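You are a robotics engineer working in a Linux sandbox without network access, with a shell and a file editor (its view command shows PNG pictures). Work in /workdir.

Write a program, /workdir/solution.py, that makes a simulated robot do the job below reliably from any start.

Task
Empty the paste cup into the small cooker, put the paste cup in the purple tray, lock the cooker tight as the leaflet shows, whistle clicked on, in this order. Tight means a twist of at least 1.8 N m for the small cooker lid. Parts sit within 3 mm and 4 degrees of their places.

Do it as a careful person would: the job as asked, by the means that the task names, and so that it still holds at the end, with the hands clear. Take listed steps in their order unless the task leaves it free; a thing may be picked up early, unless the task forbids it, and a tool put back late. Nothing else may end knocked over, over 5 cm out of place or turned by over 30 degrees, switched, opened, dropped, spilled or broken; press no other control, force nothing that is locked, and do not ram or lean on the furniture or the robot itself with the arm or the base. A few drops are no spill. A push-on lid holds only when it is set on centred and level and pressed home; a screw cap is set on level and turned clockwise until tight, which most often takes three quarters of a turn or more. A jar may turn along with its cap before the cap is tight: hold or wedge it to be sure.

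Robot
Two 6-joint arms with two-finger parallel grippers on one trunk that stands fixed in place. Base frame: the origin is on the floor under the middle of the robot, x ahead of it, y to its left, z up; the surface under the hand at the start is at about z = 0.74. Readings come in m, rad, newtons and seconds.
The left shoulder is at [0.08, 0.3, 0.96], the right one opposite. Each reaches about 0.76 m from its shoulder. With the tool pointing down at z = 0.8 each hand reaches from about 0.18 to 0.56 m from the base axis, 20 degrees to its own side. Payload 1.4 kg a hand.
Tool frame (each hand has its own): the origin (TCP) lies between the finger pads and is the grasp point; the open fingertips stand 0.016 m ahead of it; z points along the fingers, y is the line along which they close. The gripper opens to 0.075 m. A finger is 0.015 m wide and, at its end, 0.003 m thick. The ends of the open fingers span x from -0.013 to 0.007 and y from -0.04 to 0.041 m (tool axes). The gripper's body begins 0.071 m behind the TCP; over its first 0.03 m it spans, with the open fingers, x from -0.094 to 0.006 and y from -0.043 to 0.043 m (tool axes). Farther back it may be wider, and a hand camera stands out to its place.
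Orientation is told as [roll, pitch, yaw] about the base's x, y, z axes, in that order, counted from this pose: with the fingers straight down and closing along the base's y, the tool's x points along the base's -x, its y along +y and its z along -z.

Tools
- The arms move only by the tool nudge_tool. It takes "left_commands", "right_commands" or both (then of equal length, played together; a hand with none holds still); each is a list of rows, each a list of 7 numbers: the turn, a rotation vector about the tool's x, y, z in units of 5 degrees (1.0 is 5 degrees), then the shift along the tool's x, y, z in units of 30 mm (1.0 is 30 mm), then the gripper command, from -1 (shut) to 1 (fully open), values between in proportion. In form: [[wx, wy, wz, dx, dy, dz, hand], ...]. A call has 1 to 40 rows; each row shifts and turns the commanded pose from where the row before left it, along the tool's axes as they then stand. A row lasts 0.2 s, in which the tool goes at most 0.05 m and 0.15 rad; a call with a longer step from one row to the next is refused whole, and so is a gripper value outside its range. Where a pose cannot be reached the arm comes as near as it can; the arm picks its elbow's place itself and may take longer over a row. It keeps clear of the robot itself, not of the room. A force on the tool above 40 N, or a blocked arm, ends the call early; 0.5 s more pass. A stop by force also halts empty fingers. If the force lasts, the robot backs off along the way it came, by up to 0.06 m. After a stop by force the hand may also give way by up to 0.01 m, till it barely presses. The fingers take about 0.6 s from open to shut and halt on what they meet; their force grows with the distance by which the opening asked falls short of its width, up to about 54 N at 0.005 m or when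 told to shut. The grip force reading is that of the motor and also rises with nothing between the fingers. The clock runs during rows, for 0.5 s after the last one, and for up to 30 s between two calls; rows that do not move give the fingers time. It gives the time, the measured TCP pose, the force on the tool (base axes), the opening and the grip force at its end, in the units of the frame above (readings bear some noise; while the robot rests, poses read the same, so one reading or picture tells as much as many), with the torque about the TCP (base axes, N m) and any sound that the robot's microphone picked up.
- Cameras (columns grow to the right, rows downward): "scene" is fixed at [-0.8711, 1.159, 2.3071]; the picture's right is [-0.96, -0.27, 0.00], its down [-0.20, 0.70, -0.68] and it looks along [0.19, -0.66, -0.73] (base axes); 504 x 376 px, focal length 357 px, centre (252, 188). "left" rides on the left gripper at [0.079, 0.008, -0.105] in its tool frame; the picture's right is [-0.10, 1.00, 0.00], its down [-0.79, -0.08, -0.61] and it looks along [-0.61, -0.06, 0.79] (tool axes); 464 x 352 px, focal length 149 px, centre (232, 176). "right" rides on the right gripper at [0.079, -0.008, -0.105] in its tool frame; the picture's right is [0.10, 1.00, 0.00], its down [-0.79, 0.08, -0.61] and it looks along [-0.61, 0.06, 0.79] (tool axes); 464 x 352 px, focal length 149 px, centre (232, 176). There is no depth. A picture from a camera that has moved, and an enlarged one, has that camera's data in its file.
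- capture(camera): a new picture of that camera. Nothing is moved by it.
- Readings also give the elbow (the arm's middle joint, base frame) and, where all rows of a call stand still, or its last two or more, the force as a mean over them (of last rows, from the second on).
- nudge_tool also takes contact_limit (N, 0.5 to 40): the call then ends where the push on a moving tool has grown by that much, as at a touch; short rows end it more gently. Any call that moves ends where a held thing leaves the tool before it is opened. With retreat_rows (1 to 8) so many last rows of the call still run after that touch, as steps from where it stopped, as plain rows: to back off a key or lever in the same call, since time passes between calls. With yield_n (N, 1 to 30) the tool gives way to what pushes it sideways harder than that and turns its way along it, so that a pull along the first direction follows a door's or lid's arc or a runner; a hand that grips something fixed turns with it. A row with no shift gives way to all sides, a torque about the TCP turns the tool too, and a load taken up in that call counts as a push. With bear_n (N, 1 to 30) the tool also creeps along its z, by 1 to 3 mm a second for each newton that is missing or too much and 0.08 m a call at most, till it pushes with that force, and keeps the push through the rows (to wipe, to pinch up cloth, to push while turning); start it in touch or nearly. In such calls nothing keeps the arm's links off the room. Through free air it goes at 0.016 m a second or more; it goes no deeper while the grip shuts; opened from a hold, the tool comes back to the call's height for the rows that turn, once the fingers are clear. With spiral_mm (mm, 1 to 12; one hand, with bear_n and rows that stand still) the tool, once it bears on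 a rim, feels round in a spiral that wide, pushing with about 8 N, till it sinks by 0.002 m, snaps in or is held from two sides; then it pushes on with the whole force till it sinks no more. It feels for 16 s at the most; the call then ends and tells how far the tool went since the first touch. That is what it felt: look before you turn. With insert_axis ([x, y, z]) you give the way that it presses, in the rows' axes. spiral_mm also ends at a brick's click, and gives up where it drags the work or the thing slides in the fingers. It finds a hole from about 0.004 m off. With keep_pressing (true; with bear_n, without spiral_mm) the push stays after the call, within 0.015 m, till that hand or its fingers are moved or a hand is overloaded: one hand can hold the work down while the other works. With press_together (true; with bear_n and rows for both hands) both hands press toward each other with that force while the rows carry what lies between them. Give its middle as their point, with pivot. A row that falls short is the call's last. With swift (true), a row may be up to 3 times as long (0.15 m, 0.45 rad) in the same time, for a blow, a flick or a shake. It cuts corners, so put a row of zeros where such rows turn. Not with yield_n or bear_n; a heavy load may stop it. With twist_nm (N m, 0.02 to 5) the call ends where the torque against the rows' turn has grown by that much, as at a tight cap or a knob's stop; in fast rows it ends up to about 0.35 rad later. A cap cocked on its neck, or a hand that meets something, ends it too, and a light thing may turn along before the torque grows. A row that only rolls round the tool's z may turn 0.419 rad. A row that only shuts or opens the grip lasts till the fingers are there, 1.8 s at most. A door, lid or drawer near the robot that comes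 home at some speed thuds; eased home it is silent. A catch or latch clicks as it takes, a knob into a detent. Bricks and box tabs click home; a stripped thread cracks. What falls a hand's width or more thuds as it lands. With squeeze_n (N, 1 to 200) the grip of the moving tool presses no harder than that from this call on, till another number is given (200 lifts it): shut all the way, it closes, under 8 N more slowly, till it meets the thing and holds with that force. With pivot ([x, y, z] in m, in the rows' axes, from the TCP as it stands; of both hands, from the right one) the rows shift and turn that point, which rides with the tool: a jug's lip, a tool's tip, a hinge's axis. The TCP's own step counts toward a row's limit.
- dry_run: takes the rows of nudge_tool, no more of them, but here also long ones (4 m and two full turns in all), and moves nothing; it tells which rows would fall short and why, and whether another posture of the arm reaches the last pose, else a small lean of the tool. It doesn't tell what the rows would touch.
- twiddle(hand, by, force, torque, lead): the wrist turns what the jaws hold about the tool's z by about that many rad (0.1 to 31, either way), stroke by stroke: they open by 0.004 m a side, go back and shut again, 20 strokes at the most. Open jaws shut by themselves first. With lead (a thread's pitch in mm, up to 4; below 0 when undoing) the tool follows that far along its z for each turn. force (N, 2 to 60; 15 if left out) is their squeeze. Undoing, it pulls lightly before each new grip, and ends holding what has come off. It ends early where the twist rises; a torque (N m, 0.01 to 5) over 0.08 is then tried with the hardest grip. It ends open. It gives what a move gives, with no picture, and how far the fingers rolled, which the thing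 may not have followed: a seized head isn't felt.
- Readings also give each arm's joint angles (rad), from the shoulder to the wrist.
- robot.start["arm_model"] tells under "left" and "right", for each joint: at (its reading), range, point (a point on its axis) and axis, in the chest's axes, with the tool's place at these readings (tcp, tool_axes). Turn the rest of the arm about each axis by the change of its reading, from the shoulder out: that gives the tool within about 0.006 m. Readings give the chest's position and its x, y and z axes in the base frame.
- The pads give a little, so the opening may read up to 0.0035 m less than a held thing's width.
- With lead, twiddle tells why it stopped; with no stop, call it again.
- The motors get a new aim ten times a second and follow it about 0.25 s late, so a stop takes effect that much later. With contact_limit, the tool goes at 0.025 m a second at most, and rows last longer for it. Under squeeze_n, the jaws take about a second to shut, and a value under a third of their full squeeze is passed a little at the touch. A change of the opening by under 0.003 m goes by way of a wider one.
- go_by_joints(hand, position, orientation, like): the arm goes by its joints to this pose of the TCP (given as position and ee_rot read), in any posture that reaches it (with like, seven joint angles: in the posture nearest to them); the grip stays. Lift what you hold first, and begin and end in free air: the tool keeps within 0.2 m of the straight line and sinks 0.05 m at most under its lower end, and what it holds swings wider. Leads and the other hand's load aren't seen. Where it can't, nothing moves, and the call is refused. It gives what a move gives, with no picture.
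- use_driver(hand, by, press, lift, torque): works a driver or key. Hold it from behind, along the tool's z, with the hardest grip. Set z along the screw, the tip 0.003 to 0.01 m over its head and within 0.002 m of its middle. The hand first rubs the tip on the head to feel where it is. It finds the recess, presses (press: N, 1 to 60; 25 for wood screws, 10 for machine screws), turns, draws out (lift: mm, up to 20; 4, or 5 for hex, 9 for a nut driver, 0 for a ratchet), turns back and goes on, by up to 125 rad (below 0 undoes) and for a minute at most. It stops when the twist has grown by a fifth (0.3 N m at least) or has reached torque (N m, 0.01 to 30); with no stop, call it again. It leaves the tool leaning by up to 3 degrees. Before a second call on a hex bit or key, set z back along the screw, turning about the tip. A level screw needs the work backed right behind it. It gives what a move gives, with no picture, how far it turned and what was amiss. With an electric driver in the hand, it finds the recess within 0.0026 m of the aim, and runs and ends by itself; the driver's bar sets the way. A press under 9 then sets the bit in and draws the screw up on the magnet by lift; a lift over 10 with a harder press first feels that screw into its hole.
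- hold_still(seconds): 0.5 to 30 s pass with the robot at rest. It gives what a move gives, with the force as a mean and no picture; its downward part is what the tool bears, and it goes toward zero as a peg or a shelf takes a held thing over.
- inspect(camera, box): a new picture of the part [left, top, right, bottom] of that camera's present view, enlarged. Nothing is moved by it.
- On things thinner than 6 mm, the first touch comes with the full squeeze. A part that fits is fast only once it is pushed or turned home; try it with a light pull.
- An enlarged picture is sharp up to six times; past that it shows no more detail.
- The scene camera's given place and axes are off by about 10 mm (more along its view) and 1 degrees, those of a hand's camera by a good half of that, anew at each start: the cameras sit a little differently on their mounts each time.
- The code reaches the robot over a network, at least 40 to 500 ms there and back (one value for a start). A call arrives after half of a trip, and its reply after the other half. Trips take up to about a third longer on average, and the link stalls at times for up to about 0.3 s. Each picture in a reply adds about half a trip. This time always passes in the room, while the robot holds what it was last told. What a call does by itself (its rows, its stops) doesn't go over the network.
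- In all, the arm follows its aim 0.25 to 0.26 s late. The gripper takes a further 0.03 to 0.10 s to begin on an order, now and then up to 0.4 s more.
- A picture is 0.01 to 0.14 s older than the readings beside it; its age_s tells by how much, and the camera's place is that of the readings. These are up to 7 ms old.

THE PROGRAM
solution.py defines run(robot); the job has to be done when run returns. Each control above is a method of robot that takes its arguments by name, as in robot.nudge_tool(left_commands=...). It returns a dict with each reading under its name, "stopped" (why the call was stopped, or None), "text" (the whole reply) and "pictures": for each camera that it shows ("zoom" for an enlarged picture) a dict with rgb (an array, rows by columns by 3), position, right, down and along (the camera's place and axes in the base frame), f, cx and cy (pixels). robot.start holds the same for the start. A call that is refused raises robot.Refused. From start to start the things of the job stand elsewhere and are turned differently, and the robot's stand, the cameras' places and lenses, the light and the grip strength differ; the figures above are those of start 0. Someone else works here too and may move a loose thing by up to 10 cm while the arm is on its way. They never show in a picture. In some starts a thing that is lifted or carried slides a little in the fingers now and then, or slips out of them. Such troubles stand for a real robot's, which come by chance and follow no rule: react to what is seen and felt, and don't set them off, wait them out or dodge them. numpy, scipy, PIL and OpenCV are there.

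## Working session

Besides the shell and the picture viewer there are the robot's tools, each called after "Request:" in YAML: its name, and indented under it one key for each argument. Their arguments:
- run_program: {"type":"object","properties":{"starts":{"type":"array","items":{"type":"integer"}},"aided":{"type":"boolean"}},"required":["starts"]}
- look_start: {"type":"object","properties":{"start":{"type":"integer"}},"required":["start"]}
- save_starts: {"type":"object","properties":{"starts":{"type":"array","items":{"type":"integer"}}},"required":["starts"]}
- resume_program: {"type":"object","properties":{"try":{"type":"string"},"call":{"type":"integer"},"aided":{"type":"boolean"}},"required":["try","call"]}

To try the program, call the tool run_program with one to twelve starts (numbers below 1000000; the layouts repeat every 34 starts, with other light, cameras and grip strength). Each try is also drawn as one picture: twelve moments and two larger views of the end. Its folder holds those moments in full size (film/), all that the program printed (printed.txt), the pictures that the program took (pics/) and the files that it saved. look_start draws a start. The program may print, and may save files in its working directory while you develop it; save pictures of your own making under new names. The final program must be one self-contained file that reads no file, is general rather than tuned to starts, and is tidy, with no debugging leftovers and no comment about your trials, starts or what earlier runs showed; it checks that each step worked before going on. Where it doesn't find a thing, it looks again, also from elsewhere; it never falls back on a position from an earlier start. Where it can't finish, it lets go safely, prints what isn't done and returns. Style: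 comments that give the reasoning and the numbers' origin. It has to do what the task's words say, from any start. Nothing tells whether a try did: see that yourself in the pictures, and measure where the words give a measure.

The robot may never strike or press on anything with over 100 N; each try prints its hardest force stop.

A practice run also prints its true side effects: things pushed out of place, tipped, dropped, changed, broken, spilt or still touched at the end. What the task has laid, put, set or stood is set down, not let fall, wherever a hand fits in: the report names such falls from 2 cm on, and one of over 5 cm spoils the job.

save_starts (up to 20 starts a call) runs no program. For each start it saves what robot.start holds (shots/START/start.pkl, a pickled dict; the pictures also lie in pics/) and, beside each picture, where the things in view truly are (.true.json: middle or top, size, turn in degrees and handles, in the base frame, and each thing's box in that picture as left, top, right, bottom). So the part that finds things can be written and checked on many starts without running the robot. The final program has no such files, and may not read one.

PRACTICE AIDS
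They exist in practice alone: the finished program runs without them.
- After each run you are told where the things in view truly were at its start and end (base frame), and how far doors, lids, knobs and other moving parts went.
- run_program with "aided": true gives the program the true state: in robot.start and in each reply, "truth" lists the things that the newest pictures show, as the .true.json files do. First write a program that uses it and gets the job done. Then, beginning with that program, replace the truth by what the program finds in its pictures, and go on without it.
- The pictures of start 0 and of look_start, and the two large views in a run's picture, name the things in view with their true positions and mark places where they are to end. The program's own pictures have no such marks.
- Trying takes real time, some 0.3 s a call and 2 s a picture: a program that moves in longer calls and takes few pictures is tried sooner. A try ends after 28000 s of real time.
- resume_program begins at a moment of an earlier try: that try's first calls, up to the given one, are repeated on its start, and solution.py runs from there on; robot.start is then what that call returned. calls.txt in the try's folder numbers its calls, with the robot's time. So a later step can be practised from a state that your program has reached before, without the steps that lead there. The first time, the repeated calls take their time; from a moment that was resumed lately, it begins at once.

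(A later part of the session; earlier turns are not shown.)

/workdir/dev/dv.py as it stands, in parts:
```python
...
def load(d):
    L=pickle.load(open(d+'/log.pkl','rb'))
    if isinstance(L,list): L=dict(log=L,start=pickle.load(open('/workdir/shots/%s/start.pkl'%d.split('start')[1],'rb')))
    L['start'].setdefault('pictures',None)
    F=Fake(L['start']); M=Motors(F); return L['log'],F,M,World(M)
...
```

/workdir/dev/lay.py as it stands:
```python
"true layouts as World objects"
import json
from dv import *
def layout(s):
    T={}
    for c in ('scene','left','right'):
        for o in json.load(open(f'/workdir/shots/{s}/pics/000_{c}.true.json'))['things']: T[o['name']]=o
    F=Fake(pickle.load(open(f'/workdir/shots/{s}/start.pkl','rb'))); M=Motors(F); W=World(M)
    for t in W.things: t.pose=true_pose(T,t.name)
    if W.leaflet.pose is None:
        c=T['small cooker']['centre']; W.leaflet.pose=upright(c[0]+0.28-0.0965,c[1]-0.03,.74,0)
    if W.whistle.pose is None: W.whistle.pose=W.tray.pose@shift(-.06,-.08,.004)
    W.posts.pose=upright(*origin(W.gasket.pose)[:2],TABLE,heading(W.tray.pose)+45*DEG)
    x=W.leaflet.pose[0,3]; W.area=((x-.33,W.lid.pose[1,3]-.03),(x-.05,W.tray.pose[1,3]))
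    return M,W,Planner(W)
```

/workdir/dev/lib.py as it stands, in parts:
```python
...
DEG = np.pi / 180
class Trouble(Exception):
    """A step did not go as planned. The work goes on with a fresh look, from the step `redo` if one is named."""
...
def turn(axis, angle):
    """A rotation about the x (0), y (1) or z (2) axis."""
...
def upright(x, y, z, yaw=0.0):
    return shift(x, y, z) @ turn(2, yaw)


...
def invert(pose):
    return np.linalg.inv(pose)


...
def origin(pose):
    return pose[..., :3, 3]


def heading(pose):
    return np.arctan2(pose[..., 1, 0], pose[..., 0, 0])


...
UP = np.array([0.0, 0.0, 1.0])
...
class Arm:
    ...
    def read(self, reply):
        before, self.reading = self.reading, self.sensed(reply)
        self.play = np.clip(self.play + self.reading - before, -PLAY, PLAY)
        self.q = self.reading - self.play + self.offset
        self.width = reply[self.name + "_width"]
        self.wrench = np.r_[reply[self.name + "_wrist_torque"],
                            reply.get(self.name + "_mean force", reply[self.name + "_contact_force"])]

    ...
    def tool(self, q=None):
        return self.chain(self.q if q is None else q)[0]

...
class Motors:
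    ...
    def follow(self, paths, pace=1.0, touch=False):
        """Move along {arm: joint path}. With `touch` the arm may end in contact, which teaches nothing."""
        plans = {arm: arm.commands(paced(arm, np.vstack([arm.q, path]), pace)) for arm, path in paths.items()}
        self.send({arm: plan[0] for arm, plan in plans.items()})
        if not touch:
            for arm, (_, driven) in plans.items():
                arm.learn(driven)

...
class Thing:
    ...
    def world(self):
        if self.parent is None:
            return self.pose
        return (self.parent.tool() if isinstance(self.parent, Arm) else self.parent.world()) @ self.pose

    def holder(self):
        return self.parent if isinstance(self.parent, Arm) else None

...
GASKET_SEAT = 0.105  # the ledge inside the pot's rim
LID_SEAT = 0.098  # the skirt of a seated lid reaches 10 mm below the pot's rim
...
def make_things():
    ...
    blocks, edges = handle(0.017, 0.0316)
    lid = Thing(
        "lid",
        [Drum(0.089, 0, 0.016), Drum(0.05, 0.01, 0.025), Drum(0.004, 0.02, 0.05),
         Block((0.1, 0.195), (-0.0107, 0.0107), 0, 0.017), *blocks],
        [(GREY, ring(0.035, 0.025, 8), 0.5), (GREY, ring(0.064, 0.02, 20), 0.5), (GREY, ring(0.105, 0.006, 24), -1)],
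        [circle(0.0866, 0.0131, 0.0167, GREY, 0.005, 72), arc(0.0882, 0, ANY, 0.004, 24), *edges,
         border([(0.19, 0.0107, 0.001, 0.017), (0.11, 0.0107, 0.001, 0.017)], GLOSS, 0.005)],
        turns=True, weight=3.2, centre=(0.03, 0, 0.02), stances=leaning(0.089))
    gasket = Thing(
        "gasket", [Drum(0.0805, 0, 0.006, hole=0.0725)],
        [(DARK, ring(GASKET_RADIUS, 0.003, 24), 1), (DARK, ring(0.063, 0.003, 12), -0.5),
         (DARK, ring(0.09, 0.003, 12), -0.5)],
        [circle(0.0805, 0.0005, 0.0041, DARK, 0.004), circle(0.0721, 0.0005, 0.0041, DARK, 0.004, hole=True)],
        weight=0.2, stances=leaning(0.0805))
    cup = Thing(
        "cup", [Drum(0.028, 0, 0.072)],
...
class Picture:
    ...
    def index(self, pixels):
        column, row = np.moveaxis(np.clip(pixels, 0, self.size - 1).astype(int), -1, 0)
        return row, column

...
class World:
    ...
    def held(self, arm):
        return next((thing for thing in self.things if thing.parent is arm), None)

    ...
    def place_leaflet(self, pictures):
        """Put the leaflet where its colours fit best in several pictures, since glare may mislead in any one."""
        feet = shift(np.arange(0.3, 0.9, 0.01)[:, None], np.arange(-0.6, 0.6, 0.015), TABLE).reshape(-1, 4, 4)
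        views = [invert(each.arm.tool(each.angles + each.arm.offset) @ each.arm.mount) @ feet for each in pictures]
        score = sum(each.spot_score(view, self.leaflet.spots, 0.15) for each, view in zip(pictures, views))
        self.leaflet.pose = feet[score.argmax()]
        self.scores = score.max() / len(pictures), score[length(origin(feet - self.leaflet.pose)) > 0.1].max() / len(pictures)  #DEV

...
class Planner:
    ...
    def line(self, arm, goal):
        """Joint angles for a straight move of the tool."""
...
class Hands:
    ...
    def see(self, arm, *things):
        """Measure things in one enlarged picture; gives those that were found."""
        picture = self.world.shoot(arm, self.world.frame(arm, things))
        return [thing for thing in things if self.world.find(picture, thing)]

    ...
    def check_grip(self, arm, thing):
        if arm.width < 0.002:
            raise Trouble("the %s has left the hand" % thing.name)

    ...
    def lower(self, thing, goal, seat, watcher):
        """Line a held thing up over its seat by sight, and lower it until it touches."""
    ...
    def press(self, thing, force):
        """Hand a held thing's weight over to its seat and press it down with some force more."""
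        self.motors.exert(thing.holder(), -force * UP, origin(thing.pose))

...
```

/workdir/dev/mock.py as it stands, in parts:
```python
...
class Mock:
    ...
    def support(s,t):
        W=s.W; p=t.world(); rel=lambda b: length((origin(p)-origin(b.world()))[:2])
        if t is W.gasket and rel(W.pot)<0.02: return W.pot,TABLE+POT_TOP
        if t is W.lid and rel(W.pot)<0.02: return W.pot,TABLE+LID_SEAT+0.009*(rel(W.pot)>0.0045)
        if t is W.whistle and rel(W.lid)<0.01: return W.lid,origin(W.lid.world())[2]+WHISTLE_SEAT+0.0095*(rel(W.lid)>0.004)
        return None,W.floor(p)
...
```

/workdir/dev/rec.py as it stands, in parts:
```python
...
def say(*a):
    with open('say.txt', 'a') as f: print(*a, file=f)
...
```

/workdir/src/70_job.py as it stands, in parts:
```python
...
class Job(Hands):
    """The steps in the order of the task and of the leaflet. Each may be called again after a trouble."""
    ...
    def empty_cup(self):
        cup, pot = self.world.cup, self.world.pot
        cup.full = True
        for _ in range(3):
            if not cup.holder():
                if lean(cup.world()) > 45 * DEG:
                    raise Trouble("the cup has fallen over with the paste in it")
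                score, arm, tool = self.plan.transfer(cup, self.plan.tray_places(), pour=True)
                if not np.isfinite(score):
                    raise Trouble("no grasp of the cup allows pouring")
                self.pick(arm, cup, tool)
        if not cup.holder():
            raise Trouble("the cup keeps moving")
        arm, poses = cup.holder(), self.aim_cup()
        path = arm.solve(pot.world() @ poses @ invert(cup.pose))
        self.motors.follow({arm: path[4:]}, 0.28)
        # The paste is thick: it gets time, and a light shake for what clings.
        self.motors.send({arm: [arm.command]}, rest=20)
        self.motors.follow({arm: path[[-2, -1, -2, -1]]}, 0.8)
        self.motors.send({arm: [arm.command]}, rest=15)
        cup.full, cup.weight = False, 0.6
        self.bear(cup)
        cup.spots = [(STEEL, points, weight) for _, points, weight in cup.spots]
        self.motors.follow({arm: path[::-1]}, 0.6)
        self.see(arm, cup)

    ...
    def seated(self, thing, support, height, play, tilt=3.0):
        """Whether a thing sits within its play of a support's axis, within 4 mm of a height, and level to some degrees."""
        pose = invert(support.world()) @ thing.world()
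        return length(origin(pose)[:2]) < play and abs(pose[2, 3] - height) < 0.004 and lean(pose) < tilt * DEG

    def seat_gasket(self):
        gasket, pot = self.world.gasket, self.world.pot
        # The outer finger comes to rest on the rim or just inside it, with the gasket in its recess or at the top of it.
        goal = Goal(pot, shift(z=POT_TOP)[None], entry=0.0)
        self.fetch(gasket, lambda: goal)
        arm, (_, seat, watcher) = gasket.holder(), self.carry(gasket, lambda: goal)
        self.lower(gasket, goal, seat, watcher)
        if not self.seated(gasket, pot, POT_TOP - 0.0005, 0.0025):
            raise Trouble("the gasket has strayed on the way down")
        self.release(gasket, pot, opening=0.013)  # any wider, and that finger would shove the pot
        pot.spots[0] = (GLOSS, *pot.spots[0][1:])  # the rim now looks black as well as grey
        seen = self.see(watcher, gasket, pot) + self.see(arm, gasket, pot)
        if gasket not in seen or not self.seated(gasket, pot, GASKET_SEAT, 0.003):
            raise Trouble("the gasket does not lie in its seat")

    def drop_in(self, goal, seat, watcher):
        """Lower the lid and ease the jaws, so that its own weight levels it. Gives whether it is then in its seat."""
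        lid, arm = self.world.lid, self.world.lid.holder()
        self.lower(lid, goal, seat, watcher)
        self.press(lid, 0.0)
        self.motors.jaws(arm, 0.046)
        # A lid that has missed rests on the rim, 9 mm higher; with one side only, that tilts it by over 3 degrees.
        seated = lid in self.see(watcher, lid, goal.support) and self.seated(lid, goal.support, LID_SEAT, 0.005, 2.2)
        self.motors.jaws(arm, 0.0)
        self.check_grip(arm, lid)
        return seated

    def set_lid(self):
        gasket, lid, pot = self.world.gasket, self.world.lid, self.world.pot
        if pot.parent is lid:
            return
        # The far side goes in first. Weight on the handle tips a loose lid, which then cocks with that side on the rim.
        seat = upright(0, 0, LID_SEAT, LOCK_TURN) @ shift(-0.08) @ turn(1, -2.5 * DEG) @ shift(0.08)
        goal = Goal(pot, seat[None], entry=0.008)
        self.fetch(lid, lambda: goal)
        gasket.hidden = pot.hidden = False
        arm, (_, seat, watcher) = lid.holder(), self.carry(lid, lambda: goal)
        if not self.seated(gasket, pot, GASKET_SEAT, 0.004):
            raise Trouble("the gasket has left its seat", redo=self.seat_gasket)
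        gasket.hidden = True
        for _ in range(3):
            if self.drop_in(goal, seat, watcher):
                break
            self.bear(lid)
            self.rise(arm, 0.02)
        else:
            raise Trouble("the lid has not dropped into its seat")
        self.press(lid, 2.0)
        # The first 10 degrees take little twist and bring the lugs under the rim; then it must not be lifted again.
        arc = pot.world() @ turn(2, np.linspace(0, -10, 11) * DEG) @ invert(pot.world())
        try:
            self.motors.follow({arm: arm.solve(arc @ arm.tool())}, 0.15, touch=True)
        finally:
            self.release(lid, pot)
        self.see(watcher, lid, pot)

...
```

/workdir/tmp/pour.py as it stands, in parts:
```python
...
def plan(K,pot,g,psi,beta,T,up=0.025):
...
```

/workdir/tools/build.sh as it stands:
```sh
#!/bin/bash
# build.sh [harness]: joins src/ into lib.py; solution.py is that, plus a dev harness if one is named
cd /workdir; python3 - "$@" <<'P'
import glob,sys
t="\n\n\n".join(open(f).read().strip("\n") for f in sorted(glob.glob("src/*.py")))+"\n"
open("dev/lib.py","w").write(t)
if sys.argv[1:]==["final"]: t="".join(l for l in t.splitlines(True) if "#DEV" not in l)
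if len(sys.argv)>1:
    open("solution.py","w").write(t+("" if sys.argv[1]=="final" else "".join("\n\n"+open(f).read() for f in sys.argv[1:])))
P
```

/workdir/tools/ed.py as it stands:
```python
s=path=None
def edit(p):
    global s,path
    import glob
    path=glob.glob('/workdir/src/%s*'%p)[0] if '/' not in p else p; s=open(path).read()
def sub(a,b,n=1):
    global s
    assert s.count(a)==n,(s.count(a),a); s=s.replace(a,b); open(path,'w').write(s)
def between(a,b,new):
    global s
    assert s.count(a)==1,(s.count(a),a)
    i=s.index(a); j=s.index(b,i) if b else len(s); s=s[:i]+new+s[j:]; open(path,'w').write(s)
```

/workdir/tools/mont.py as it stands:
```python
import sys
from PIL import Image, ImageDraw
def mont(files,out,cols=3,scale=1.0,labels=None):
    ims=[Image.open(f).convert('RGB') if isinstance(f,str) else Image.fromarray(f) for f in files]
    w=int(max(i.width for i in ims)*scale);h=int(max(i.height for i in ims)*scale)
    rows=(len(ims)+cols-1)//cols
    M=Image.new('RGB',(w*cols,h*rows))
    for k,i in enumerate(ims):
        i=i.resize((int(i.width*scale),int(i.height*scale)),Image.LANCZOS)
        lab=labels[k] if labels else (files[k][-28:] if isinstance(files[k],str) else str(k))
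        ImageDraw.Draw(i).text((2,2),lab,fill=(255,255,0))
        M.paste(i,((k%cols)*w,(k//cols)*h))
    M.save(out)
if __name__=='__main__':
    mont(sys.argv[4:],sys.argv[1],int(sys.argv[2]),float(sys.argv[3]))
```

```bash
cd /workdir; for s in 13 16; do grep -B16 -A1 "TROUBLE the gasket" runs/038_start$s/say.txt | grep -v "adjust\|settled\|tray\|whistle" | cut -c1-160; echo; done; grep -h "SEATED.*gasket" runs/03[018]_*/say.txt | cut -c11-80 | awk '{print $2,$4,$6,$8}' | paste - - - | column -t | head -40
```

```text
 88 245.4   + r pot s0.7 at(0.5595,-0.1345,0.7408)y150.1 l0.4 err(3.7,-0.5,0.8)y0.1 0.89/0.77 1.00/1.11 !1
 88 245.4   + r gasket s0.9 at(0.5615,-0.1355,0.8612) l2.1 err(3.5,1.5,5.2) 0.94/0.82 !4
 89 245.4   + l pot s0.3 at(0.5596,-0.1346,0.7408)y150.1 l0.4 err(3.8,-0.6,0.8)y0.1 0.83/0.29 !1
 89 245.4   + l gasket s0.7 at(0.5617,-0.1354,0.8607) l1.8 err(3.7,1.6,4.7) 0.84/0.99 !2
 90 250.8   sink 15.8 gasket rel(0.4,0.8,107.1) l1.5 F(-3.8,2.1,0.2) lead(-0.0,2.0,-0.3,0.2,-0.0,-0.1) 
 90 250.8  SEATED True gasket (-0.4,-0.3) up -0.4 tilt 1.3 yaw -120.3
 90 250.8  release gasket pot
 91 252.7   jaws l 13 -> 12.5
 92 255.5   straight l to(0.593,-0.066,0.941) miss(0.3,-1.8,5.8) rot(0.5,-1.0,0.1)
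 93 255.5  + r gasket s1.0 at(0.5583,-0.1353,0.8472) l0.0 err(2.3,0.7,2.2) 0.91/0.83 !2
 93 255.5  + r pot s0.6 at(0.5597,-0.1346,0.7408)y150.0 l0.4 err(3.9,0.4,0.8)y0.0 0.81/0.77 1.00/1.13 !1
 94 255.5  + l gasket s0.6 at(0.5608,-0.1378,0.8461) l0.7 err(4.8,-1.8,1.1) 0.96/0.82 !6
 94 255.5  MISS l pot s0.1 at(0.5596,-0.1346,0.7408)y150.0 l0.4 err(3.8,0.4,0.8)y0.0 
 94 255.5  SEATED False gasket (-3.1,2.7) up 0.3 tilt 0.4 yaw -120.3
 94 255.5  TROUBLE the gasket does not lie in its seat
 94 255.5 recover  

 92 242.6   + l pot s0.7 at(0.5557,-0.1203,0.7404)y174.4 l0.1 err(2.9,-0.6,0.4)y-0.6 0.69/0.58 1.00/1.07 !1
 92 242.6   + l gasket s0.5 at(0.5586,-0.1186,0.8602) l1.8 err(2.6,-0.6,4.2) 0.96/0.86 !0
 93 242.6   + r pot s0.4 at(0.5558,-0.1205,0.7404)y174.5 l0.1 err(3.0,-0.8,0.4)y-0.5 0.92/0.62 !3
 93 242.6   + r gasket s0.7 at(0.5585,-0.1184,0.8599) l1.7 err(2.5,-0.4,3.9) 0.99/1.02 !0
 94 246.9   sink 15.5 gasket rel(1.7,1.5,111.0) l0.9 F(-2.5,-0.7,2.5) lead(0.0,2.2,-0.0,0.2,-0.0,0.0) 
 94 246.9  SEATED True gasket (-1.4,-1.6) up 3.5 tilt 1.0 yaw 179.9
 94 246.9  release gasket pot
 95 248.5   jaws r 13 -> 13.0
 96 251.1   straight r to(0.519,-0.053,0.942) miss(-0.1,-0.7,0.9) rot(-0.0,-0.3,0.0)
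 97 251.1  + l gasket s0.9 at(0.5573,-0.1175,0.8488) l1.3 err(2.3,0.5,4.8) 0.95/0.84 !3
 97 251.1  + l pot s0.6 at(0.5561,-0.1208,0.7404)y174.2 l0.1 err(3.3,-1.1,0.4)y-0.8 0.69/0.68 1.00/1.05 !1
 98 251.1  + r gasket s0.8 at(0.5579,-0.1178,0.8482) l1.2 err(2.9,0.2,4.2) 0.93/0.85 !2
 98 251.1  MISS r pot s0.1 at(0.5562,-0.1206,0.7404)y174.3 l0.1 err(3.4,-0.9,0.4)y-0.7 
 98 251.1  SEATED False gasket (-1.2,-2.9) up 2.8 tilt 1.3 yaw 179.9
 98 251.1  TROUBLE the gasket does not lie in its seat
 98 251.1 recover  
bash: column: command not found
```

```bash
cd /workdir; cat > dev/t_gasket.py <<'P'
import pickle, numpy as np, glob, re
for d in sorted(glob.glob('/workdir/runs/03[018]_*')+glob.glob('/workdir/runs/0[4-9][1-9]_*')):
    try: S=open(d+'/say.txt').read().splitlines(); L=pickle.load(open(d+'/log.pkl','rb'))
    except Exception: continue
    for i,l in enumerate(S):
        if 'SEATED' in l and 'gasket' in l and 'sink' not in S[i-1]:
            n=int(l.split()[0]); e=[e for e in L['log'] if e['n']<=n]
            if not e or 'gasket' not in e[-1]['truth']: continue
            g,p=e[-1]['truth']['gasket'],e[-1]['truth']['small cooker']; a=np.radians(p['yaw'])
            o=np.array(g['centre'][:2])-np.array(p['centre'][:2])+.054*np.array([np.cos(a),np.sin(a)])
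            print(d[-12:],n,l[l.index('SEATED')+7:l.index('yaw')],'| true off %.1f z %.3f tilt %d'%(np.hypot(*o)*1e3,g['centre'][2],g['tilt']))
P
python3 dev/t_gasket.py
```

```text
s/030_start0 63 True gasket (1.3,0.3) up 1.3 tilt 0.3  | true off 0.2 z 0.849 tilt 1
s/030_start0 73 True gasket (1.6,0.2) up 1.4 tilt 0.4  | true off 0.2 z 0.849 tilt 1
s/030_start1 98 True gasket (-1.8,-0.7) up 1.6 tilt 0.6  | true off 3.2 z 0.849 tilt 1
s/030_start1 128 True gasket (-1.2,-1.0) up 1.7 tilt 0.6  | true off 3.2 z 0.849 tilt 1
/030_start14 65 False gasket (-1.2,-3.8) up 2.6 tilt 1.0  | true off 3.8 z 0.850 tilt 1
/030_start14 89 True gasket (-1.6,-0.6) up 0.4 tilt 0.3  | true off 2.1 z 0.848 tilt 0
/030_start14 122 True gasket (-1.8,0.8) up 0.3 tilt 0.4  | true off 2.1 z 0.848 tilt 0
/030_start14 134 True gasket (-1.7,-0.1) up 0.4 tilt 0.3  | true off 2.1 z 0.848 tilt 0
/030_start14 148 True gasket (-2.1,0.1) up 0.4 tilt 0.3  | true off 2.1 z 0.848 tilt 0
/030_start22 91 True gasket (-0.3,1.8) up 0.7 tilt 0.4  | true off 2.4 z 0.848 tilt 0
/030_start22 121 True gasket (0.5,0.8) up 0.6 tilt 0.3  | true off 2.4 z 0.848 tilt 0
s/030_start3 97 True gasket (0.3,0.2) up 0.7 tilt 0.1  | true off 0.5 z 0.848 tilt 0
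s/030_start3 126 True gasket (1.0,-0.7) up 0.8 tilt 0.1  | true off 0.5 z 0.848 tilt 0
s/030_start5 74 True gasket (0.2,-2.0) up 1.4 tilt 0.2  | true off 1.4 z 0.848 tilt 0
s/030_start5 84 True gasket (0.9,-2.2) up 1.3 tilt 0.2  | true off 1.4 z 0.848 tilt 0
s/030_start6 82 True gasket (1.0,1.4) up 0.6 tilt 0.2  | true off 1.3 z 0.848 tilt 0
s/030_start6 122 True gasket (1.7,1.4) up 0.4 tilt 0.2  | true off 1.3 z 0.848 tilt 0
s/030_start9 92 True gasket (-0.7,1.7) up 0.5 tilt 0.2  | true off 2.4 z 0.848 tilt 0
s/030_start9 114 True gasket (0.1,-0.2) up 0.8 tilt 0.2  | true off 2.4 z 0.848 tilt 0
/031_start10 68 True gasket (0.2,1.2) up 0.5 tilt 0.1  | true off 2.4 z 0.848 tilt 0
/031_start10 97 True gasket (0.3,1.3) up 0.4 tilt 0.1  | true off 2.4 z 0.848 tilt 0
/031_start12 65 True gasket (1.1,0.1) up 1.0 tilt 0.0  | true off 0.2 z 0.848 tilt 0
/031_start12 76 True gasket (1.8,0.5) up 0.6 tilt 0.0  | true off 0.2 z 0.848 tilt 0
s/031_start2 66 True gasket (0.4,-0.9) up 1.3 tilt 0.1  | true off 1.2 z 0.848 tilt 0
s/031_start2 77 True gasket (0.2,-1.2) up 0.5 tilt 0.1  | true off 1.2 z 0.848 tilt 0
s/031_start5 74 True gasket (0.1,-0.4) up -0.2 tilt 0.2  | true off 2.2 z 0.848 tilt 0
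s/031_start5 126 True gasket (-0.8,-1.6) up 0.6 tilt 0.5  | true off 2.2 z 0.848 tilt 0
s/031_start7 70 True gasket (-0.1,2.3) up 1.6 tilt 0.2  | true off 1.5 z 0.848 tilt 0
s/031_start7 81 True gasket (1.5,0.6) up 0.6 tilt 0.1  | true off 1.5 z 0.848 tilt 0
s/031_start8 74 True gasket (1.2,1.4) up 0.8 tilt 0.2  | true off 1.4 z 0.848 tilt 0
s/031_start8 103 True gasket (1.6,1.5) up 0.8 tilt 0.2  | true off 1.4 z 0.848 tilt 0
/038_start10 65 True gasket (0.3,1.7) up 0.5 tilt 0.1  | true off 2.1 z 0.848 tilt 0
/038_start10 95 True gasket (0.1,1.1) up 0.7 tilt 0.1  | true off 2.1 z 0.848 tilt 0
/038_start11 68 True gasket (0.8,1.2) up 0.6 tilt 0.2  | true off 1.7 z 0.848 tilt 0
/038_start11 80 True gasket (0.0,-0.5) up 0.1 tilt 0.2  | true off 1.7 z 0.848 tilt 0
/038_start13 94 False gasket (-3.1,2.7) up 0.3 tilt 0.4  | true off 1.0 z 0.848 tilt 0
/038_start13 125 True gasket (0.4,1.0) up 0.4 tilt 0.1  | true off 0.8 z 0.848 tilt 0
/038_start13 155 True gasket (0.9,-0.1) up 0.7 tilt 0.2  | true off 0.8 z 0.848 tilt 0
/038_start15 100 True gasket (-0.1,-0.5) up 0.4 tilt 0.2  | true off 2.4 z 0.848 tilt 0
/038_start15 111 True gasket (-0.6,-1.3) up 0.5 tilt 0.2  | true off 2.4 z 0.848 tilt 0
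/038_start16 98 False gasket (-1.2,-2.9) up 2.8 tilt 1.3  | true off 2.8 z 0.850 tilt 1
/038_start16 127 True gasket (1.4,-0.2) up 0.9 tilt 0.2  | true off 0.8 z 0.848 tilt 0
/038_start16 137 True gasket (0.6,-0.1) up 0.8 tilt 0.1  | true off 0.8 z 0.848 tilt 0
/038_start18 65 True gasket (-0.7,0.3) up 1.4 tilt 0.1  | true off 2.2 z 0.848 tilt 0
/038_start18 76 True gasket (0.1,-1.6) up 1.4 tilt 0.1  | true off 2.2 z 0.848 tilt 0
```

```bash
cd /workdir; cat > dev/t_moved.py <<'P'
import pickle, numpy as np, glob, re, sys
for d in sorted(sum((glob.glob('/workdir/runs/'+p) for p in sys.argv[1:]),[])):
    try: S=open(d+'/say.txt').read().splitlines(); L=pickle.load(open(d+'/log.pkl','rb'))
    except Exception: continue
    shut=[n for n,m in L['moves'] if min(m['left_width'],m['right_width'])<.056 and max(m['left_grip_force'],m['right_grip_force'])>20]
    last={o['name']:(0,o) for o in L['start'].get('truth',[])}
    for e in L['log']:
        for k in e['fresh']:
            o=e['truth'][k]
            if k in last and 'centre' in o:
                n,p=last[k]; m=np.array(o['centre'])-p['centre']
                if np.hypot(*m[:2])>.02 and abs(m[2])<.004 and o['foot_top_z'][0]<.756 and (not any(n<=s<=e['n'] for s in shut) or k in('small cooker','purple tray')):
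                    ctx=[l.split()[2:5] for l in S if l[:3].strip().isdigit() and int(l[:3])<=e['n'] and l.split()[2] in('pick','carry','survey','empty_cup','tighten','look_at','recover')]
                    print(d[-12:],k,n,e['n'],np.round(m*1e3),o['yaw']-p['yaw'],ctx[-1:])
            last[k]=e['n'],o
P
python3 dev/t_moved.py '02*' '03*'
```

```text
Traceback (most recent call last):
  File "/workdir/dev/t_moved.py", line 5, in <module>
    shut=[n for n,m in L['moves'] if min(m['left_width'],m['right_width'])<.056 and max(m['left_grip_force'],m['right_grip_force'])>20]
                       ~^^^^^^^^^
KeyError: 'moves'
```

```bash
cd /workdir; cat dev/mock.py | cut -c1-220; cat tools/mock.sh
```

```text
"kinematic mock: python3 dev/mock.py [-v] [-d] starts"
import sys; sys.path[:0]=['/workdir/dev']
from lay import *
import traceback, io, contextlib
DROP=next((a[2:] for a in sys.argv if a[:2]=='-x'),None)
low=lambda t:place(t.world(),t.skin)[:,2].min() if lean(t.world())>.7 else origin(t.world())[2]
BLANK=np.zeros((352,464,3),np.uint8)
WHISTLE_SEAT=.037
class Mock:
    class Refused(Exception): pass
    def __init__(s,n,disturb):
        s.M,s.W,s.P=layout(n%34); s.start=s.M.robot.start; s.t=0; s.n=0; s.pics=0; s.rng=np.random.default_rng(n); s.cpu=time.process_time(); s.notes=[]; s.T={t.name:t for t in s.W.things}
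        for a in s.M.arms: a.cmd=a.tool(); a.frozen=False
        s.victim=s.T[s.rng.choice(['cup','pot','gasket','lid','whistle'])] if disturb else None; s.drop=s.T[DROP] if DROP else None; s.fall=s.rng.integers(1,25); s.snapped=False; s.poured=False; s.worst={}
    def support(s,t):
        W=s.W; p=t.world(); rel=lambda b: length((origin(p)-origin(b.world()))[:2])
        if t is W.gasket and rel(W.pot)<0.02: return W.pot,TABLE+POT_TOP
        if t is W.lid and rel(W.pot)<0.02: return W.pot,TABLE+LID_SEAT+0.009*(rel(W.pot)>0.0045)
        if t is W.whistle and rel(W.lid)<0.01: return W.lid,origin(W.lid.world())[2]+WHISTLE_SEAT+0.0095*(rel(W.lid)>0.004)
        return None,W.floor(p)
    def disturb(s,a):
        v=s.victim
        if v is None or v.parent is not None or s.t<12 or length(origin(a.tool())-origin(v.world()))>0.2: return
        for _ in range(200):
            d=s.rng.uniform(-.1,.1,2); p=shift(*d)@v.pose@turn(2,s.rng.uniform(-.3,.3))
            if .04<length(d)<.1 and s.P.room_at(v,p[None])[0]>0.01 and s.W.floor(p)==s.W.floor(v.pose) and p[0,3]<s.W.area[1][0]+0.02:
                v.pose=p; s.notes.append('moved %s t%.0f'%(v.name,s.t)); break
        s.victim=None
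    def nudge_tool(s,**kw):
        if s.n>260: raise TimeoutError
        W=s.W; text=''; stopped=None; rows={a:kw[a.name+'_commands'] for a in s.M.arms if a.name+'_commands' in kw}; n=len(next(iter(rows.values()))); assert 1<=n<=40
        for i in range(n):
            for a,r in rows.items():
                r=np.array(r[i]); assert length(r[:3])*5*DEG<=.15 and length(r[3:6])*.03<=.05 and abs(r[6])<=1
                a.cmd=a.cmd@small_move(np.r_[r[:3]*5*DEG,r[3:6]*.03]); c=a.solve(a.cmd); held=W.held(a)
                if a.slack(c)<-.01*DEG: s.notes.append('limit %s call %d'%(a.name,s.n+1))
                a.force,a.point=(held.weight*UP,place(held.pose,held.centre)[0]) if held else (np.zeros(3),np.zeros(3))
                lead=c-a.sag(a.q)-a.q; q=np.where(abs(lead)>LAG*1.2,c-a.sag(a.q)-np.sign(lead)*LAG*s.rng.uniform(.8,1.2,6),a.q); old=a.q; a.q=q; a.frozen=False
                if held and held is s.drop and (s.poured or held is not W.cup) and low(held)>TABLE+.04 and (held is not W.cup or lean(held.world())<.1):
                    s.fall-=1
                    if s.fall<0:
                        for _ in range(500):
                            p=upright(*(origin(held.world())[:2]+s.rng.normal(size=2)*.06),TABLE,s.rng.uniform(0,7)); p[2,3]=W.floor(p); p=p@shift(-.02,0,.014 if held is W.whistle else .0247)@turn(1,np.pi/2)
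                            if s.P.room_at(held,p[None])[0]>0.002 and gap(W.tray,W.tray.world(),balls(place(p,held.skin),0.))>0: break
                        held.pose,held.parent=p,None; s.notes.append('fell(%.2f,%.2f,%d)'%(*origin(p)[:2],np.arctan2(p[1,2],p[0,2])/DEG)); s.drop=held=None; stopped='left the tool'
                if held:
                    down=getattr(a,'down',None)
                    if down and low(held)<down[0]+.001:
                        ang=heading(a.cmd@invert(down[2])); b=shift(*origin(a.tool(down[1])@held.pose))
                        a.q=a.solve(b@turn(2,ang*(abs(ang)>3*DEG))@invert(b)@a.tool(down[1]))
                    else:
                        sup,z=s.support(held); a.down=None
                        if z>low(held) and origin(a.tool()-a.tool(old))[2]<0:
                            a.q=a.q+SHOULDER*(z-low(held))/a.jacobian(a.q,origin(held.pose))[2,1]; a.down=(z,a.q,a.cmd)
                            pass
                    if held is W.whistle and length(origin(held.world()-W.lid.world())[:2])<.004 and origin(held.world()-W.lid.world())[2]<.041 and not s.snapped: s.snapped=True; text+='heard: snap'
                    if held is W.cup and lean(held.world())>100*DEG: s.poured=True
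                a.lastc=c
                if a.width<.001 and W.lid.parent is W.pot:
                    tip=place(invert(W.pot.world())@a.tool(),PUSH_POINT[None])[0]
                    was=place(invert(W.pot.world())@a.tool(old),PUSH_POINT[None])[0]
                    if was[0]>.1 and (was[2]<.095 and tip[1]>-.014 and was[1]<0 or .1<was[2]<.13 and tip[1]<.014 and was[1]>0): a.q=old; a.frozen=True; tip=was
                    if .1<tip[2]<.13 and tip[1]>0 and tip[0]>.1: W.lid.pose=upright(0,0,LID_SEAT,min(heading(W.lid.pose),max(0,np.arctan2(tip[1]-.014,tip[0])-.1*a.frozen)))
                o=(r[6]+1)/2*OPEN
                if held and o>s.P.holds[held].width+.003 and not (held is W.lid and o<.05):
                    sup,z=s.support(held); p=held.world(); off=low(held)-z
                    if off>.003: s.notes.append('%s fell %.0f'%(held.name,off*1e3))
                    p=shift(z=-off)@p if lean(p)>.7 else upright(*origin(p)[:2],z-.003*(held is W.gasket and sup is W.pot),heading(p)); held.parent=sup; held.pose=p if sup is None else invert(sup.world())@p
                    if sup: s.notes.append('%s%.1f'%(held.name[0],length(held.pose[:2,3])*1e3)+('/%.1f'%(heading(held.pose)/DEG) if held.turns else ''))
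                    else: s.notes.append(held.name[0].upper()+'_'*int(lean(p)>.7)+'%d'%s.n)
                    held=None; a.down=False
                if held is W.lid and .04<o<.05: p=held.world(); held.pose=invert(a.tool())@upright(*origin(p)[:2],s.support(held)[1],heading(p))
                if not held and o==0 and a.width>.002:
                    for t,h in s.P.holds.items():
                        if length(origin(t.world()@h.tools)-origin(a.tool())).min()<.011 and not t.holder(): t.pose=invert(a.tool())@t.world(); t.parent=a; held=t; z=invert(t.pose); k=np.degrees(np.arctan2(-z[2,0],-z[2,2
                a.width=s.P.holds[held].width if held else o
                s.disturb(a)
                if i%2==0:
                    oth=s.P.other(a); tch=[t for t in W.things if t.name not in('tray','leaflet','posts')]
                    near=[t for t in tch if length(origin(t.world())-origin(a.tool()))<t.size+.03]
                    room=s.P.clearance(a,a.q,a.width,held,None,touch=near,others=s.P.bulk(oth,oth.q))
                    if room<0 and not (a.width<.001 and oth.width<.001 and room>-.012): s.worst[s.n+1]=min(room,s.worst.get(s.n+1,0))
            if stopped:
                for a in rows: a.cmd=a.tool()
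                break
        s.t+=.2*n+.8; s.n+=1; r={'stopped':stopped,'text':text,'time_s':s.time()}
        for a in s.M.arms:
            T=a.tool(); k=a.name+'_'
            r.update({k+'position':origin(T),k+'ee_rot':Rotation.from_matrix((T@DOWN)[:3,:3]).as_euler('xyz'),k+'width':a.width,k+'wrist_torque':[0,0,2.5*a.frozen],k+'contact_force':[0,0,0]})
        return r
    def time(s): return s.t+time.process_time()-s.cpu
    def capture(s,camera,box=None):
        s.n+=1; s.pics+=1; s.t+=.8; L=s.start['pictures'][camera]; k=1 if box is None else 464/(box[2]-box[0]); b=box or [0,0]
        return {'text':'','pictures':{camera:dict(rgb=BLANK,f=L['f']*k,cx=(L['cx']-b[0])*k,cy=(L['cy']-b[1])*k)}}
    inspect=capture
def adopt(W,pic,t):
    T=MOCK.T[t.name]; p=T.world()@shift(*MOCK.rng.normal(size=3)*[.0003,.0003,0])
    if not t.turns and t.pose is not None and lean(invert(p)@t.world())<.5: p=p@turn(2,heading(invert(p)@t.world()))
    elif t.side and lean(p)>.7: p=p@turn(2,np.arctan2(-p[2,1],-p[2,0]))
    if t.pose is None: t.parent=None
    t.pose=np.eye(4); t.pose=invert(t.world())@p; return True
def track(W,pic,t,slack,drops=()):
    T=MOCK.T[t.name].world(); rows,share=W.visible(pic,t,t.world())
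    return share>.2 and len(rows)>=14 and lean(invert(T)@t.world())<.5 and length(origin(T)-origin(t.world()))<.004+3*max([x[3] for x in slack],default=-1) and adopt(W,pic,t)
def detect(W,pic,t):
    T=MOCK.T[t.name].world(); eye=origin(pic.arm.camera())
    if not t.edges: return adopt(W,pic,t)
    rows,share=W.visible(pic,t,T); t.fallen|=bool(lean(T)>1)
    return length(origin(T)-eye)<1.6*(eye[2]-TABLE) and share>.55 and (not t.turns or (rows[:,0]>.095).sum()>14) and adopt(W,pic,t)
def squeeze(J,roles,poses):
    MOCK.W.lid.pose=upright(0,0,LID_SEAT,0); J.motors.follow({a:J.plan.line(a,t) for a,t in poses(0,0).items()},.15,touch=True); MOCK.t+=25; return np.zeros(2),2.7
Job.squeeze=squeeze; World.track=track; World.detect=detect; World.calibrate=lambda W,a:True
V='-v' in sys.argv
if V:
    G=dict(vars(lib)); src=open('/workdir/dev/h_trace.py').read().split('#CUT')[0]
    lib.PUSH_FORCE=0
    class RR: truth={}; fresh=[]; n=property(lambda s:MOCK.n); last=property(lambda s:{'time_s':MOCK.time()})
    G.update(say=print); exec(src,G); G['R']=RR(); G['PICS']=False
if __name__=='__main__':
  for n in [int(a) for a in sys.argv[1:] if a[0]!='-'] or range(34):
    MOCK=Mock(n,'-d' in sys.argv); out=io.StringIO()
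    try:
        with contextlib.redirect_stdout(sys.stdout if V else out): lib.run(MOCK)
    except Exception: print(traceback.format_exc()[-900:])
    print(n,'t%.0f c%d p%d'%(MOCK.time(),MOCK.n,MOCK.pics),' '.join(dict.fromkeys(MOCK.notes)),dict(list({k:round(v*1e3) for k,v in MOCK.worst.items()}.items())[:5]) or '','|',out.getvalue().replace('\n',' ').replace('Tr
#!/bin/bash
# mock.sh [-d]: all layouts on two cores
cd /workdir; export OMP_NUM_THREADS=1 OPENBLAS_NUM_THREADS=1
python3 dev/mock.py $1 $(seq ${2:-0} 2 $((${2:-0}+33))) > tmp/mockA.txt 2>&1 & python3 dev/mock.py $1 $(seq $((${2:-0}+1)) 2 $((${2:-0}+33))) > tmp/mockB.txt 2>&1; wait; sort -n tmp/mockA.txt tmp/mockB.txt > tmp/mock.txt
```

```bash
cd /workdir; sed -i "s/^    shut=/    if 'moves' not in L: continue\n    shut=/" dev/t_moved.py; python3 dev/t_moved.py '02*' '03*'
PYTHONPATH=tools python3 - <<'P'
from ed import *
edit('70')
sub('''        seen = self.see(watcher, gasket, pot) + self.see(arm, gasket, pot)
        if gasket not in seen or not self.seated(gasket, pot, GASKET_SEAT, 0.003):''',
'''        seen = any(gasket in self.see(eye, gasket, pot) for eye in (watcher, arm))
        if not seen or not self.seated(gasket, pot, GASKET_SEAT, 0.003):''')
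between('    def drop_in(','    def set_lid(','''    def level_lid(self, watcher, tilt):
        """Press the lowered lid level, twice if need be. Gives whether it is then seated to within a tilt."""
        lid, pot, arm = self.world.lid, self.world.pot, self.world.lid.holder()
        self.see(watcher, lid, pot)
        for _ in range(2):
            now = invert(pot.world()) @ lid.world()
            level = pot.world() @ upright(*origin(now)[:2], LID_SEAT, heading(now))
            arm.force, arm.point = -3 * UP, origin(lid.pose)
            self.motors.follow({arm: self.plan.line(arm, level @ invert(lid.pose))}, 0.15, touch=True)
            self.check_grip(arm, lid)
            if lid in self.see(watcher, lid, pot) and self.seated(lid, pot, LID_SEAT, 0.005, tilt):
                return True
        return False

''')
sub('turn(1, -2.5 * DEG)','turn(1, -1.5 * DEG)')
sub('''        for _ in range(3):
            if self.drop_in(goal, seat, watcher):
                break
''','''        # The handle makes it topple if it is let go askew. Seated, it is seen level to 0.6 degrees; cocked, it leans by 2.
        for tilt in (0.9, 1.0, 1.2, 1.4):
            self.lower(lid, goal, seat, watcher)
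            if self.level_lid(watcher, tilt):
                break
''')
sub('''            raise Trouble("the lid has not dropped into its seat")
        self.press(lid, 2.0)
''','''            raise Trouble("the lid does not go into its seat")
''')
edit('30')
sub('centre=(0.03, 0, 0.02)','centre=(0.06, 0, 0.02)')
edit('dev/mock.py')
sub("Job.squeeze=squeeze;","def place_leaflet(W,pics): W.leaflet.pose=MOCK.T['leaflet'].world()\nWorld.place_leaflet=place_leaflet; Job.squeeze=squeeze;")
sub("if held and o>s.P.holds[held].width+.003 and not (held is W.lid and o<.05):","if held and o>s.P.holds[held].width+.003:")
sub("                if held is W.lid and .04<o<.05: p=held.world(); held.pose=invert(a.tool())@upright(*origin(p)[:2],s.support(held)[1],heading(p))\n",
"                if held is W.lid and getattr(a,'down',None) and s.support(held)[0]: p=held.world(); held.pose=invert(a.tool())@upright(*origin(p)[:3],heading(p))\n")
P
tools/build.sh; sed -n '/def level_lid/,/def lock_angle/p' src/70_job.py; OMP_NUM_THREADS=1 timeout 500 python3 dev/mock.py 20 21 & OMP_NUM_THREADS=1 timeout 500 python3 dev/mock.py 23 24; wait
```

```text
/029_start22 small cooker 278 285 [42. 13. -1.] -18.0 [['carry', 'lid']]
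/029_start22 small cooker 286 292 [ 17. -13.   0.] 9.0 [['carry', 'lid']]
s/030_start6 small cooker lid 84 86 [ 19. -45.   0.] -5.0 [['recover']]
s/030_start9 gasket 62 64 [-56.   2.   0.] 0.0 [['recover']]
s/031_start8 paste cup 41 43 [ 47. -42.   0.] -1.0 [['pick', 'left', 'gasket']]
    def level_lid(self, watcher, tilt):
        """Press the lowered lid level, twice if need be. Gives whether it is then seated to within a tilt."""
        lid, pot, arm = self.world.lid, self.world.pot, self.world.lid.holder()
        self.see(watcher, lid, pot)
        for _ in range(2):
            now = invert(pot.world()) @ lid.world()
            level = pot.world() @ upright(*origin(now)[:2], LID_SEAT, heading(now))
            arm.force, arm.point = -3 * UP, origin(lid.pose)
            self.motors.follow({arm: self.plan.line(arm, level @ invert(lid.pose))}, 0.15, touch=True)
            self.check_grip(arm, lid)
            if lid in self.see(watcher, lid, pot) and self.seated(lid, pot, LID_SEAT, 0.005, tilt):
                return True
        return False

    def set_lid(self):
        gasket, lid, pot = self.world.gasket, self.world.lid, self.world.pot
        if pot.parent is lid:
            return
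        # The far side goes in first. Weight on the handle tips a loose lid, which then cocks with that side on the rim.
        seat = upright(0, 0, LID_SEAT, LOCK_TURN) @ shift(-0.08) @ turn(1, -1.5 * DEG) @ shift(0.08)
        goal = Goal(pot, seat[None], entry=0.008)
        self.fetch(lid, lambda: goal)
        gasket.hidden = pot.hidden = False
        arm, (_, seat, watcher) = lid.holder(), self.carry(lid, lambda: goal)
        if not self.seated(gasket, pot, GASKET_SEAT, 0.004):
            raise Trouble("the gasket has left its seat", redo=self.seat_gasket)
        gasket.hidden = True
        # The handle makes it topple if it is let go askew. Seated, it is seen level to 0.6 degrees; cocked, it leans by 2.
        for tilt in (0.9, 1.0, 1.2, 1.4):
            self.lower(lid, goal, seat, watcher)
            if self.level_lid(watcher, tilt):
                break
            self.bear(lid)
            self.rise(arm, 0.02)
        else:
            raise Trouble("the lid does not go into its seat")
        # The first 10 degrees take little twist and bring the lugs under the rim; then it must not be lifted again.
        arc = pot.world() @ turn(2, np.linspace(0, -10, 11) * DEG) @ invert(pot.world())
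        try:
            self.motors.follow({arm: arm.solve(arc @ arm.tool())}, 0.15, touch=True)
        finally:
            self.release(lid, pot)
        self.see(watcher, lid, pot)

    def lock_angle(self):
23 t340 c125 p43 C31 g0.8 l1.9/26.5 w1.5  | OK 
20 t347 c134 p48 C32 g0.9 l2.1/26.5 w1.3  | OK 
24 t342 c126 p44 C31 g0.6 l1.9/26.5 w1.7  | OK 
21 t327 c118 p41 C30 g1.1 l2.7/26.2 w2.6  | OK 
```

```bash
cd /workdir; awk '$1>=33 && $1<=46' runs/031_start8/say.txt | grep -v "tray\|whistle\| pot\| lid" | cut -c1-150
```

```text
 33 100.3    sink 21.3 z0.7569 F(-1.1,-3.5,3.6) lead(-0.0,2.6,-0.0,0.8,0.0,-0.0) 
 34 102.0   lean -0.3 z0.7560 F(-1.4,-2.1,2.9) 
 34 102.0   release cup
 35 103.5    jaws r 75 -> 75.1
 36 106.1    straight r to(0.332,0.328,0.877) miss(-0.6,-2.0,-12.4) rot(-0.1,0.9,0.0)
 36 106.1  look_at cup
 37 117.5   travel r (0.296,-0.479,1.081) t20 miss(-0.4,-0.8,0.5,0.2,0.2,-0.1)
 38 119.6   travel l (0.363,0.324,0.917) t4 miss(-0.1,0.6,-0.4,0.1,-0.0,0.2)
 39 119.6   + l cup s0.9 at(0.3301,0.3240,0.7440) l0.1 err(2.1,1.0,0.0) 0.97/0.49 !5
 39 119.6   + l gasket s0.8 at(0.4537,0.1985,0.7540) l0.1 err(1.7,0.5,0.0) 0.94/0.61 !1
 40 119.6   detect cup True 0.60,0.49,0 0.26,0.32,88 0.20,0.25,88 0.14,0.20,88 0.26,0.23,88 0.27,0.21,88 0.40,0.16,88 0.11,0.10, l0
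 41 119.6 seat_gasket
 41 119.6  pick left gasket 
 42 126.2   travel l (0.436,0.273,0.880) t37 miss(0.1,0.1,-0.1,0.2,-0.3,-0.1)
 43 126.2   + l gasket s0.8 at(0.4538,0.1984,0.7540) l0.2 err(1.8,0.4,0.0) 0.85/0.55 !1
 44 130.5   straight l to(0.437,0.273,0.790) miss(-1.0,-0.3,-2.3) rot(-0.1,0.7,-0.0)
 45 130.5   + l gasket s0.9 at(0.4541,0.1985,0.7538) l0.3 err(2.1,0.5,-0.2) 0.74/0.59 !4
 46 133.1   straight l to(0.437,0.273,0.770) miss(14.4,0.4,10.2) rot(-0.1,-3.5,0.1)
```

```bash
cd /workdir; awk '$1>=46 && $1<=52' runs/031_start8/say.txt | grep -v "tray\|whistle\| pot\| lid" | cut -c1-150; grep " cup " runs/031_start8/say.txt | awk '$1>41' | cut -c1-140 | head -4; python3 - <<'P'
import pickle
L=pickle.load(open('/workdir/runs/031_start8/log.pkl','rb'))
for e in L['log']:
    if 39<=e['n']<=70 and 'paste cup' in e['fresh']: o=e['truth']['paste cup']; print(e['n'],o['centre'],o['tilt'],o['yaw'])
P
python3 tools/mont.py tmp/m.png 2 0.7 runs/031_start8/v039.jpg runs/031_start8/v043.jpg runs/031_start8/v045.jpg runs/031_start8/film/04*
```

```text
 46 133.1   straight l to(0.437,0.273,0.770) miss(14.4,0.4,10.2) rot(-0.1,-3.5,0.1)
 47 134.2    adjust(0.00,0.00,0.00,2.00,-1.15,0.00)
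 48 135.3    adjust(0.00,0.00,0.00,2.00,-1.22,0.00)
 49 136.4    adjust(0.00,0.00,0.00,2.00,-0.89,0.00)
 50 137.5    adjust(0.00,0.00,0.00,2.00,-0.77,0.00)
 50 137.5   settled (-1.8,-0.3,-3.6)
 51 139.0   jaws l 0 -> 6.2
 52 141.8   straight l to(0.426,0.271,0.825) miss(-16.4,-0.3,-7.3) rot(0.2,4.2,0.5)
 76 184.9    detect cup False 
 76 184.9   MISS r cup s0.8 at(0.3307,0.3239,0.7441) l0.0 err(-17.3,52.9,0.1) 0.17/0.07 !3
 94 232.6    detect cup False 
 94 232.6   MISS r cup s1.0 at(0.3306,0.3238,0.7441) l0.0 err(-17.4,52.8,0.1) 0.25/0.04 !2
39 [0.328, 0.323, 0.78] 0 -123.0
40 [0.328, 0.323, 0.78] 0 -123.0
41 [0.328, 0.323, 0.78] 0 -123.0
43 [0.375, 0.281, 0.78] 0 -124.0
45 [0.375, 0.281, 0.78] 0 -124.0
53 [0.348, 0.271, 0.78] 0 -123.0
56 [0.348, 0.271, 0.78] 0 -123.0
57 [0.348, 0.271, 0.78] 0 -123.0
63 [0.348, 0.271, 0.78] 0 -123.0
64 [0.348, 0.271, 0.78] 0 -123.0
68 [0.348, 0.271, 0.78] 0 -123.0
69 [0.348, 0.271, 0.78] 0 -123.0
```

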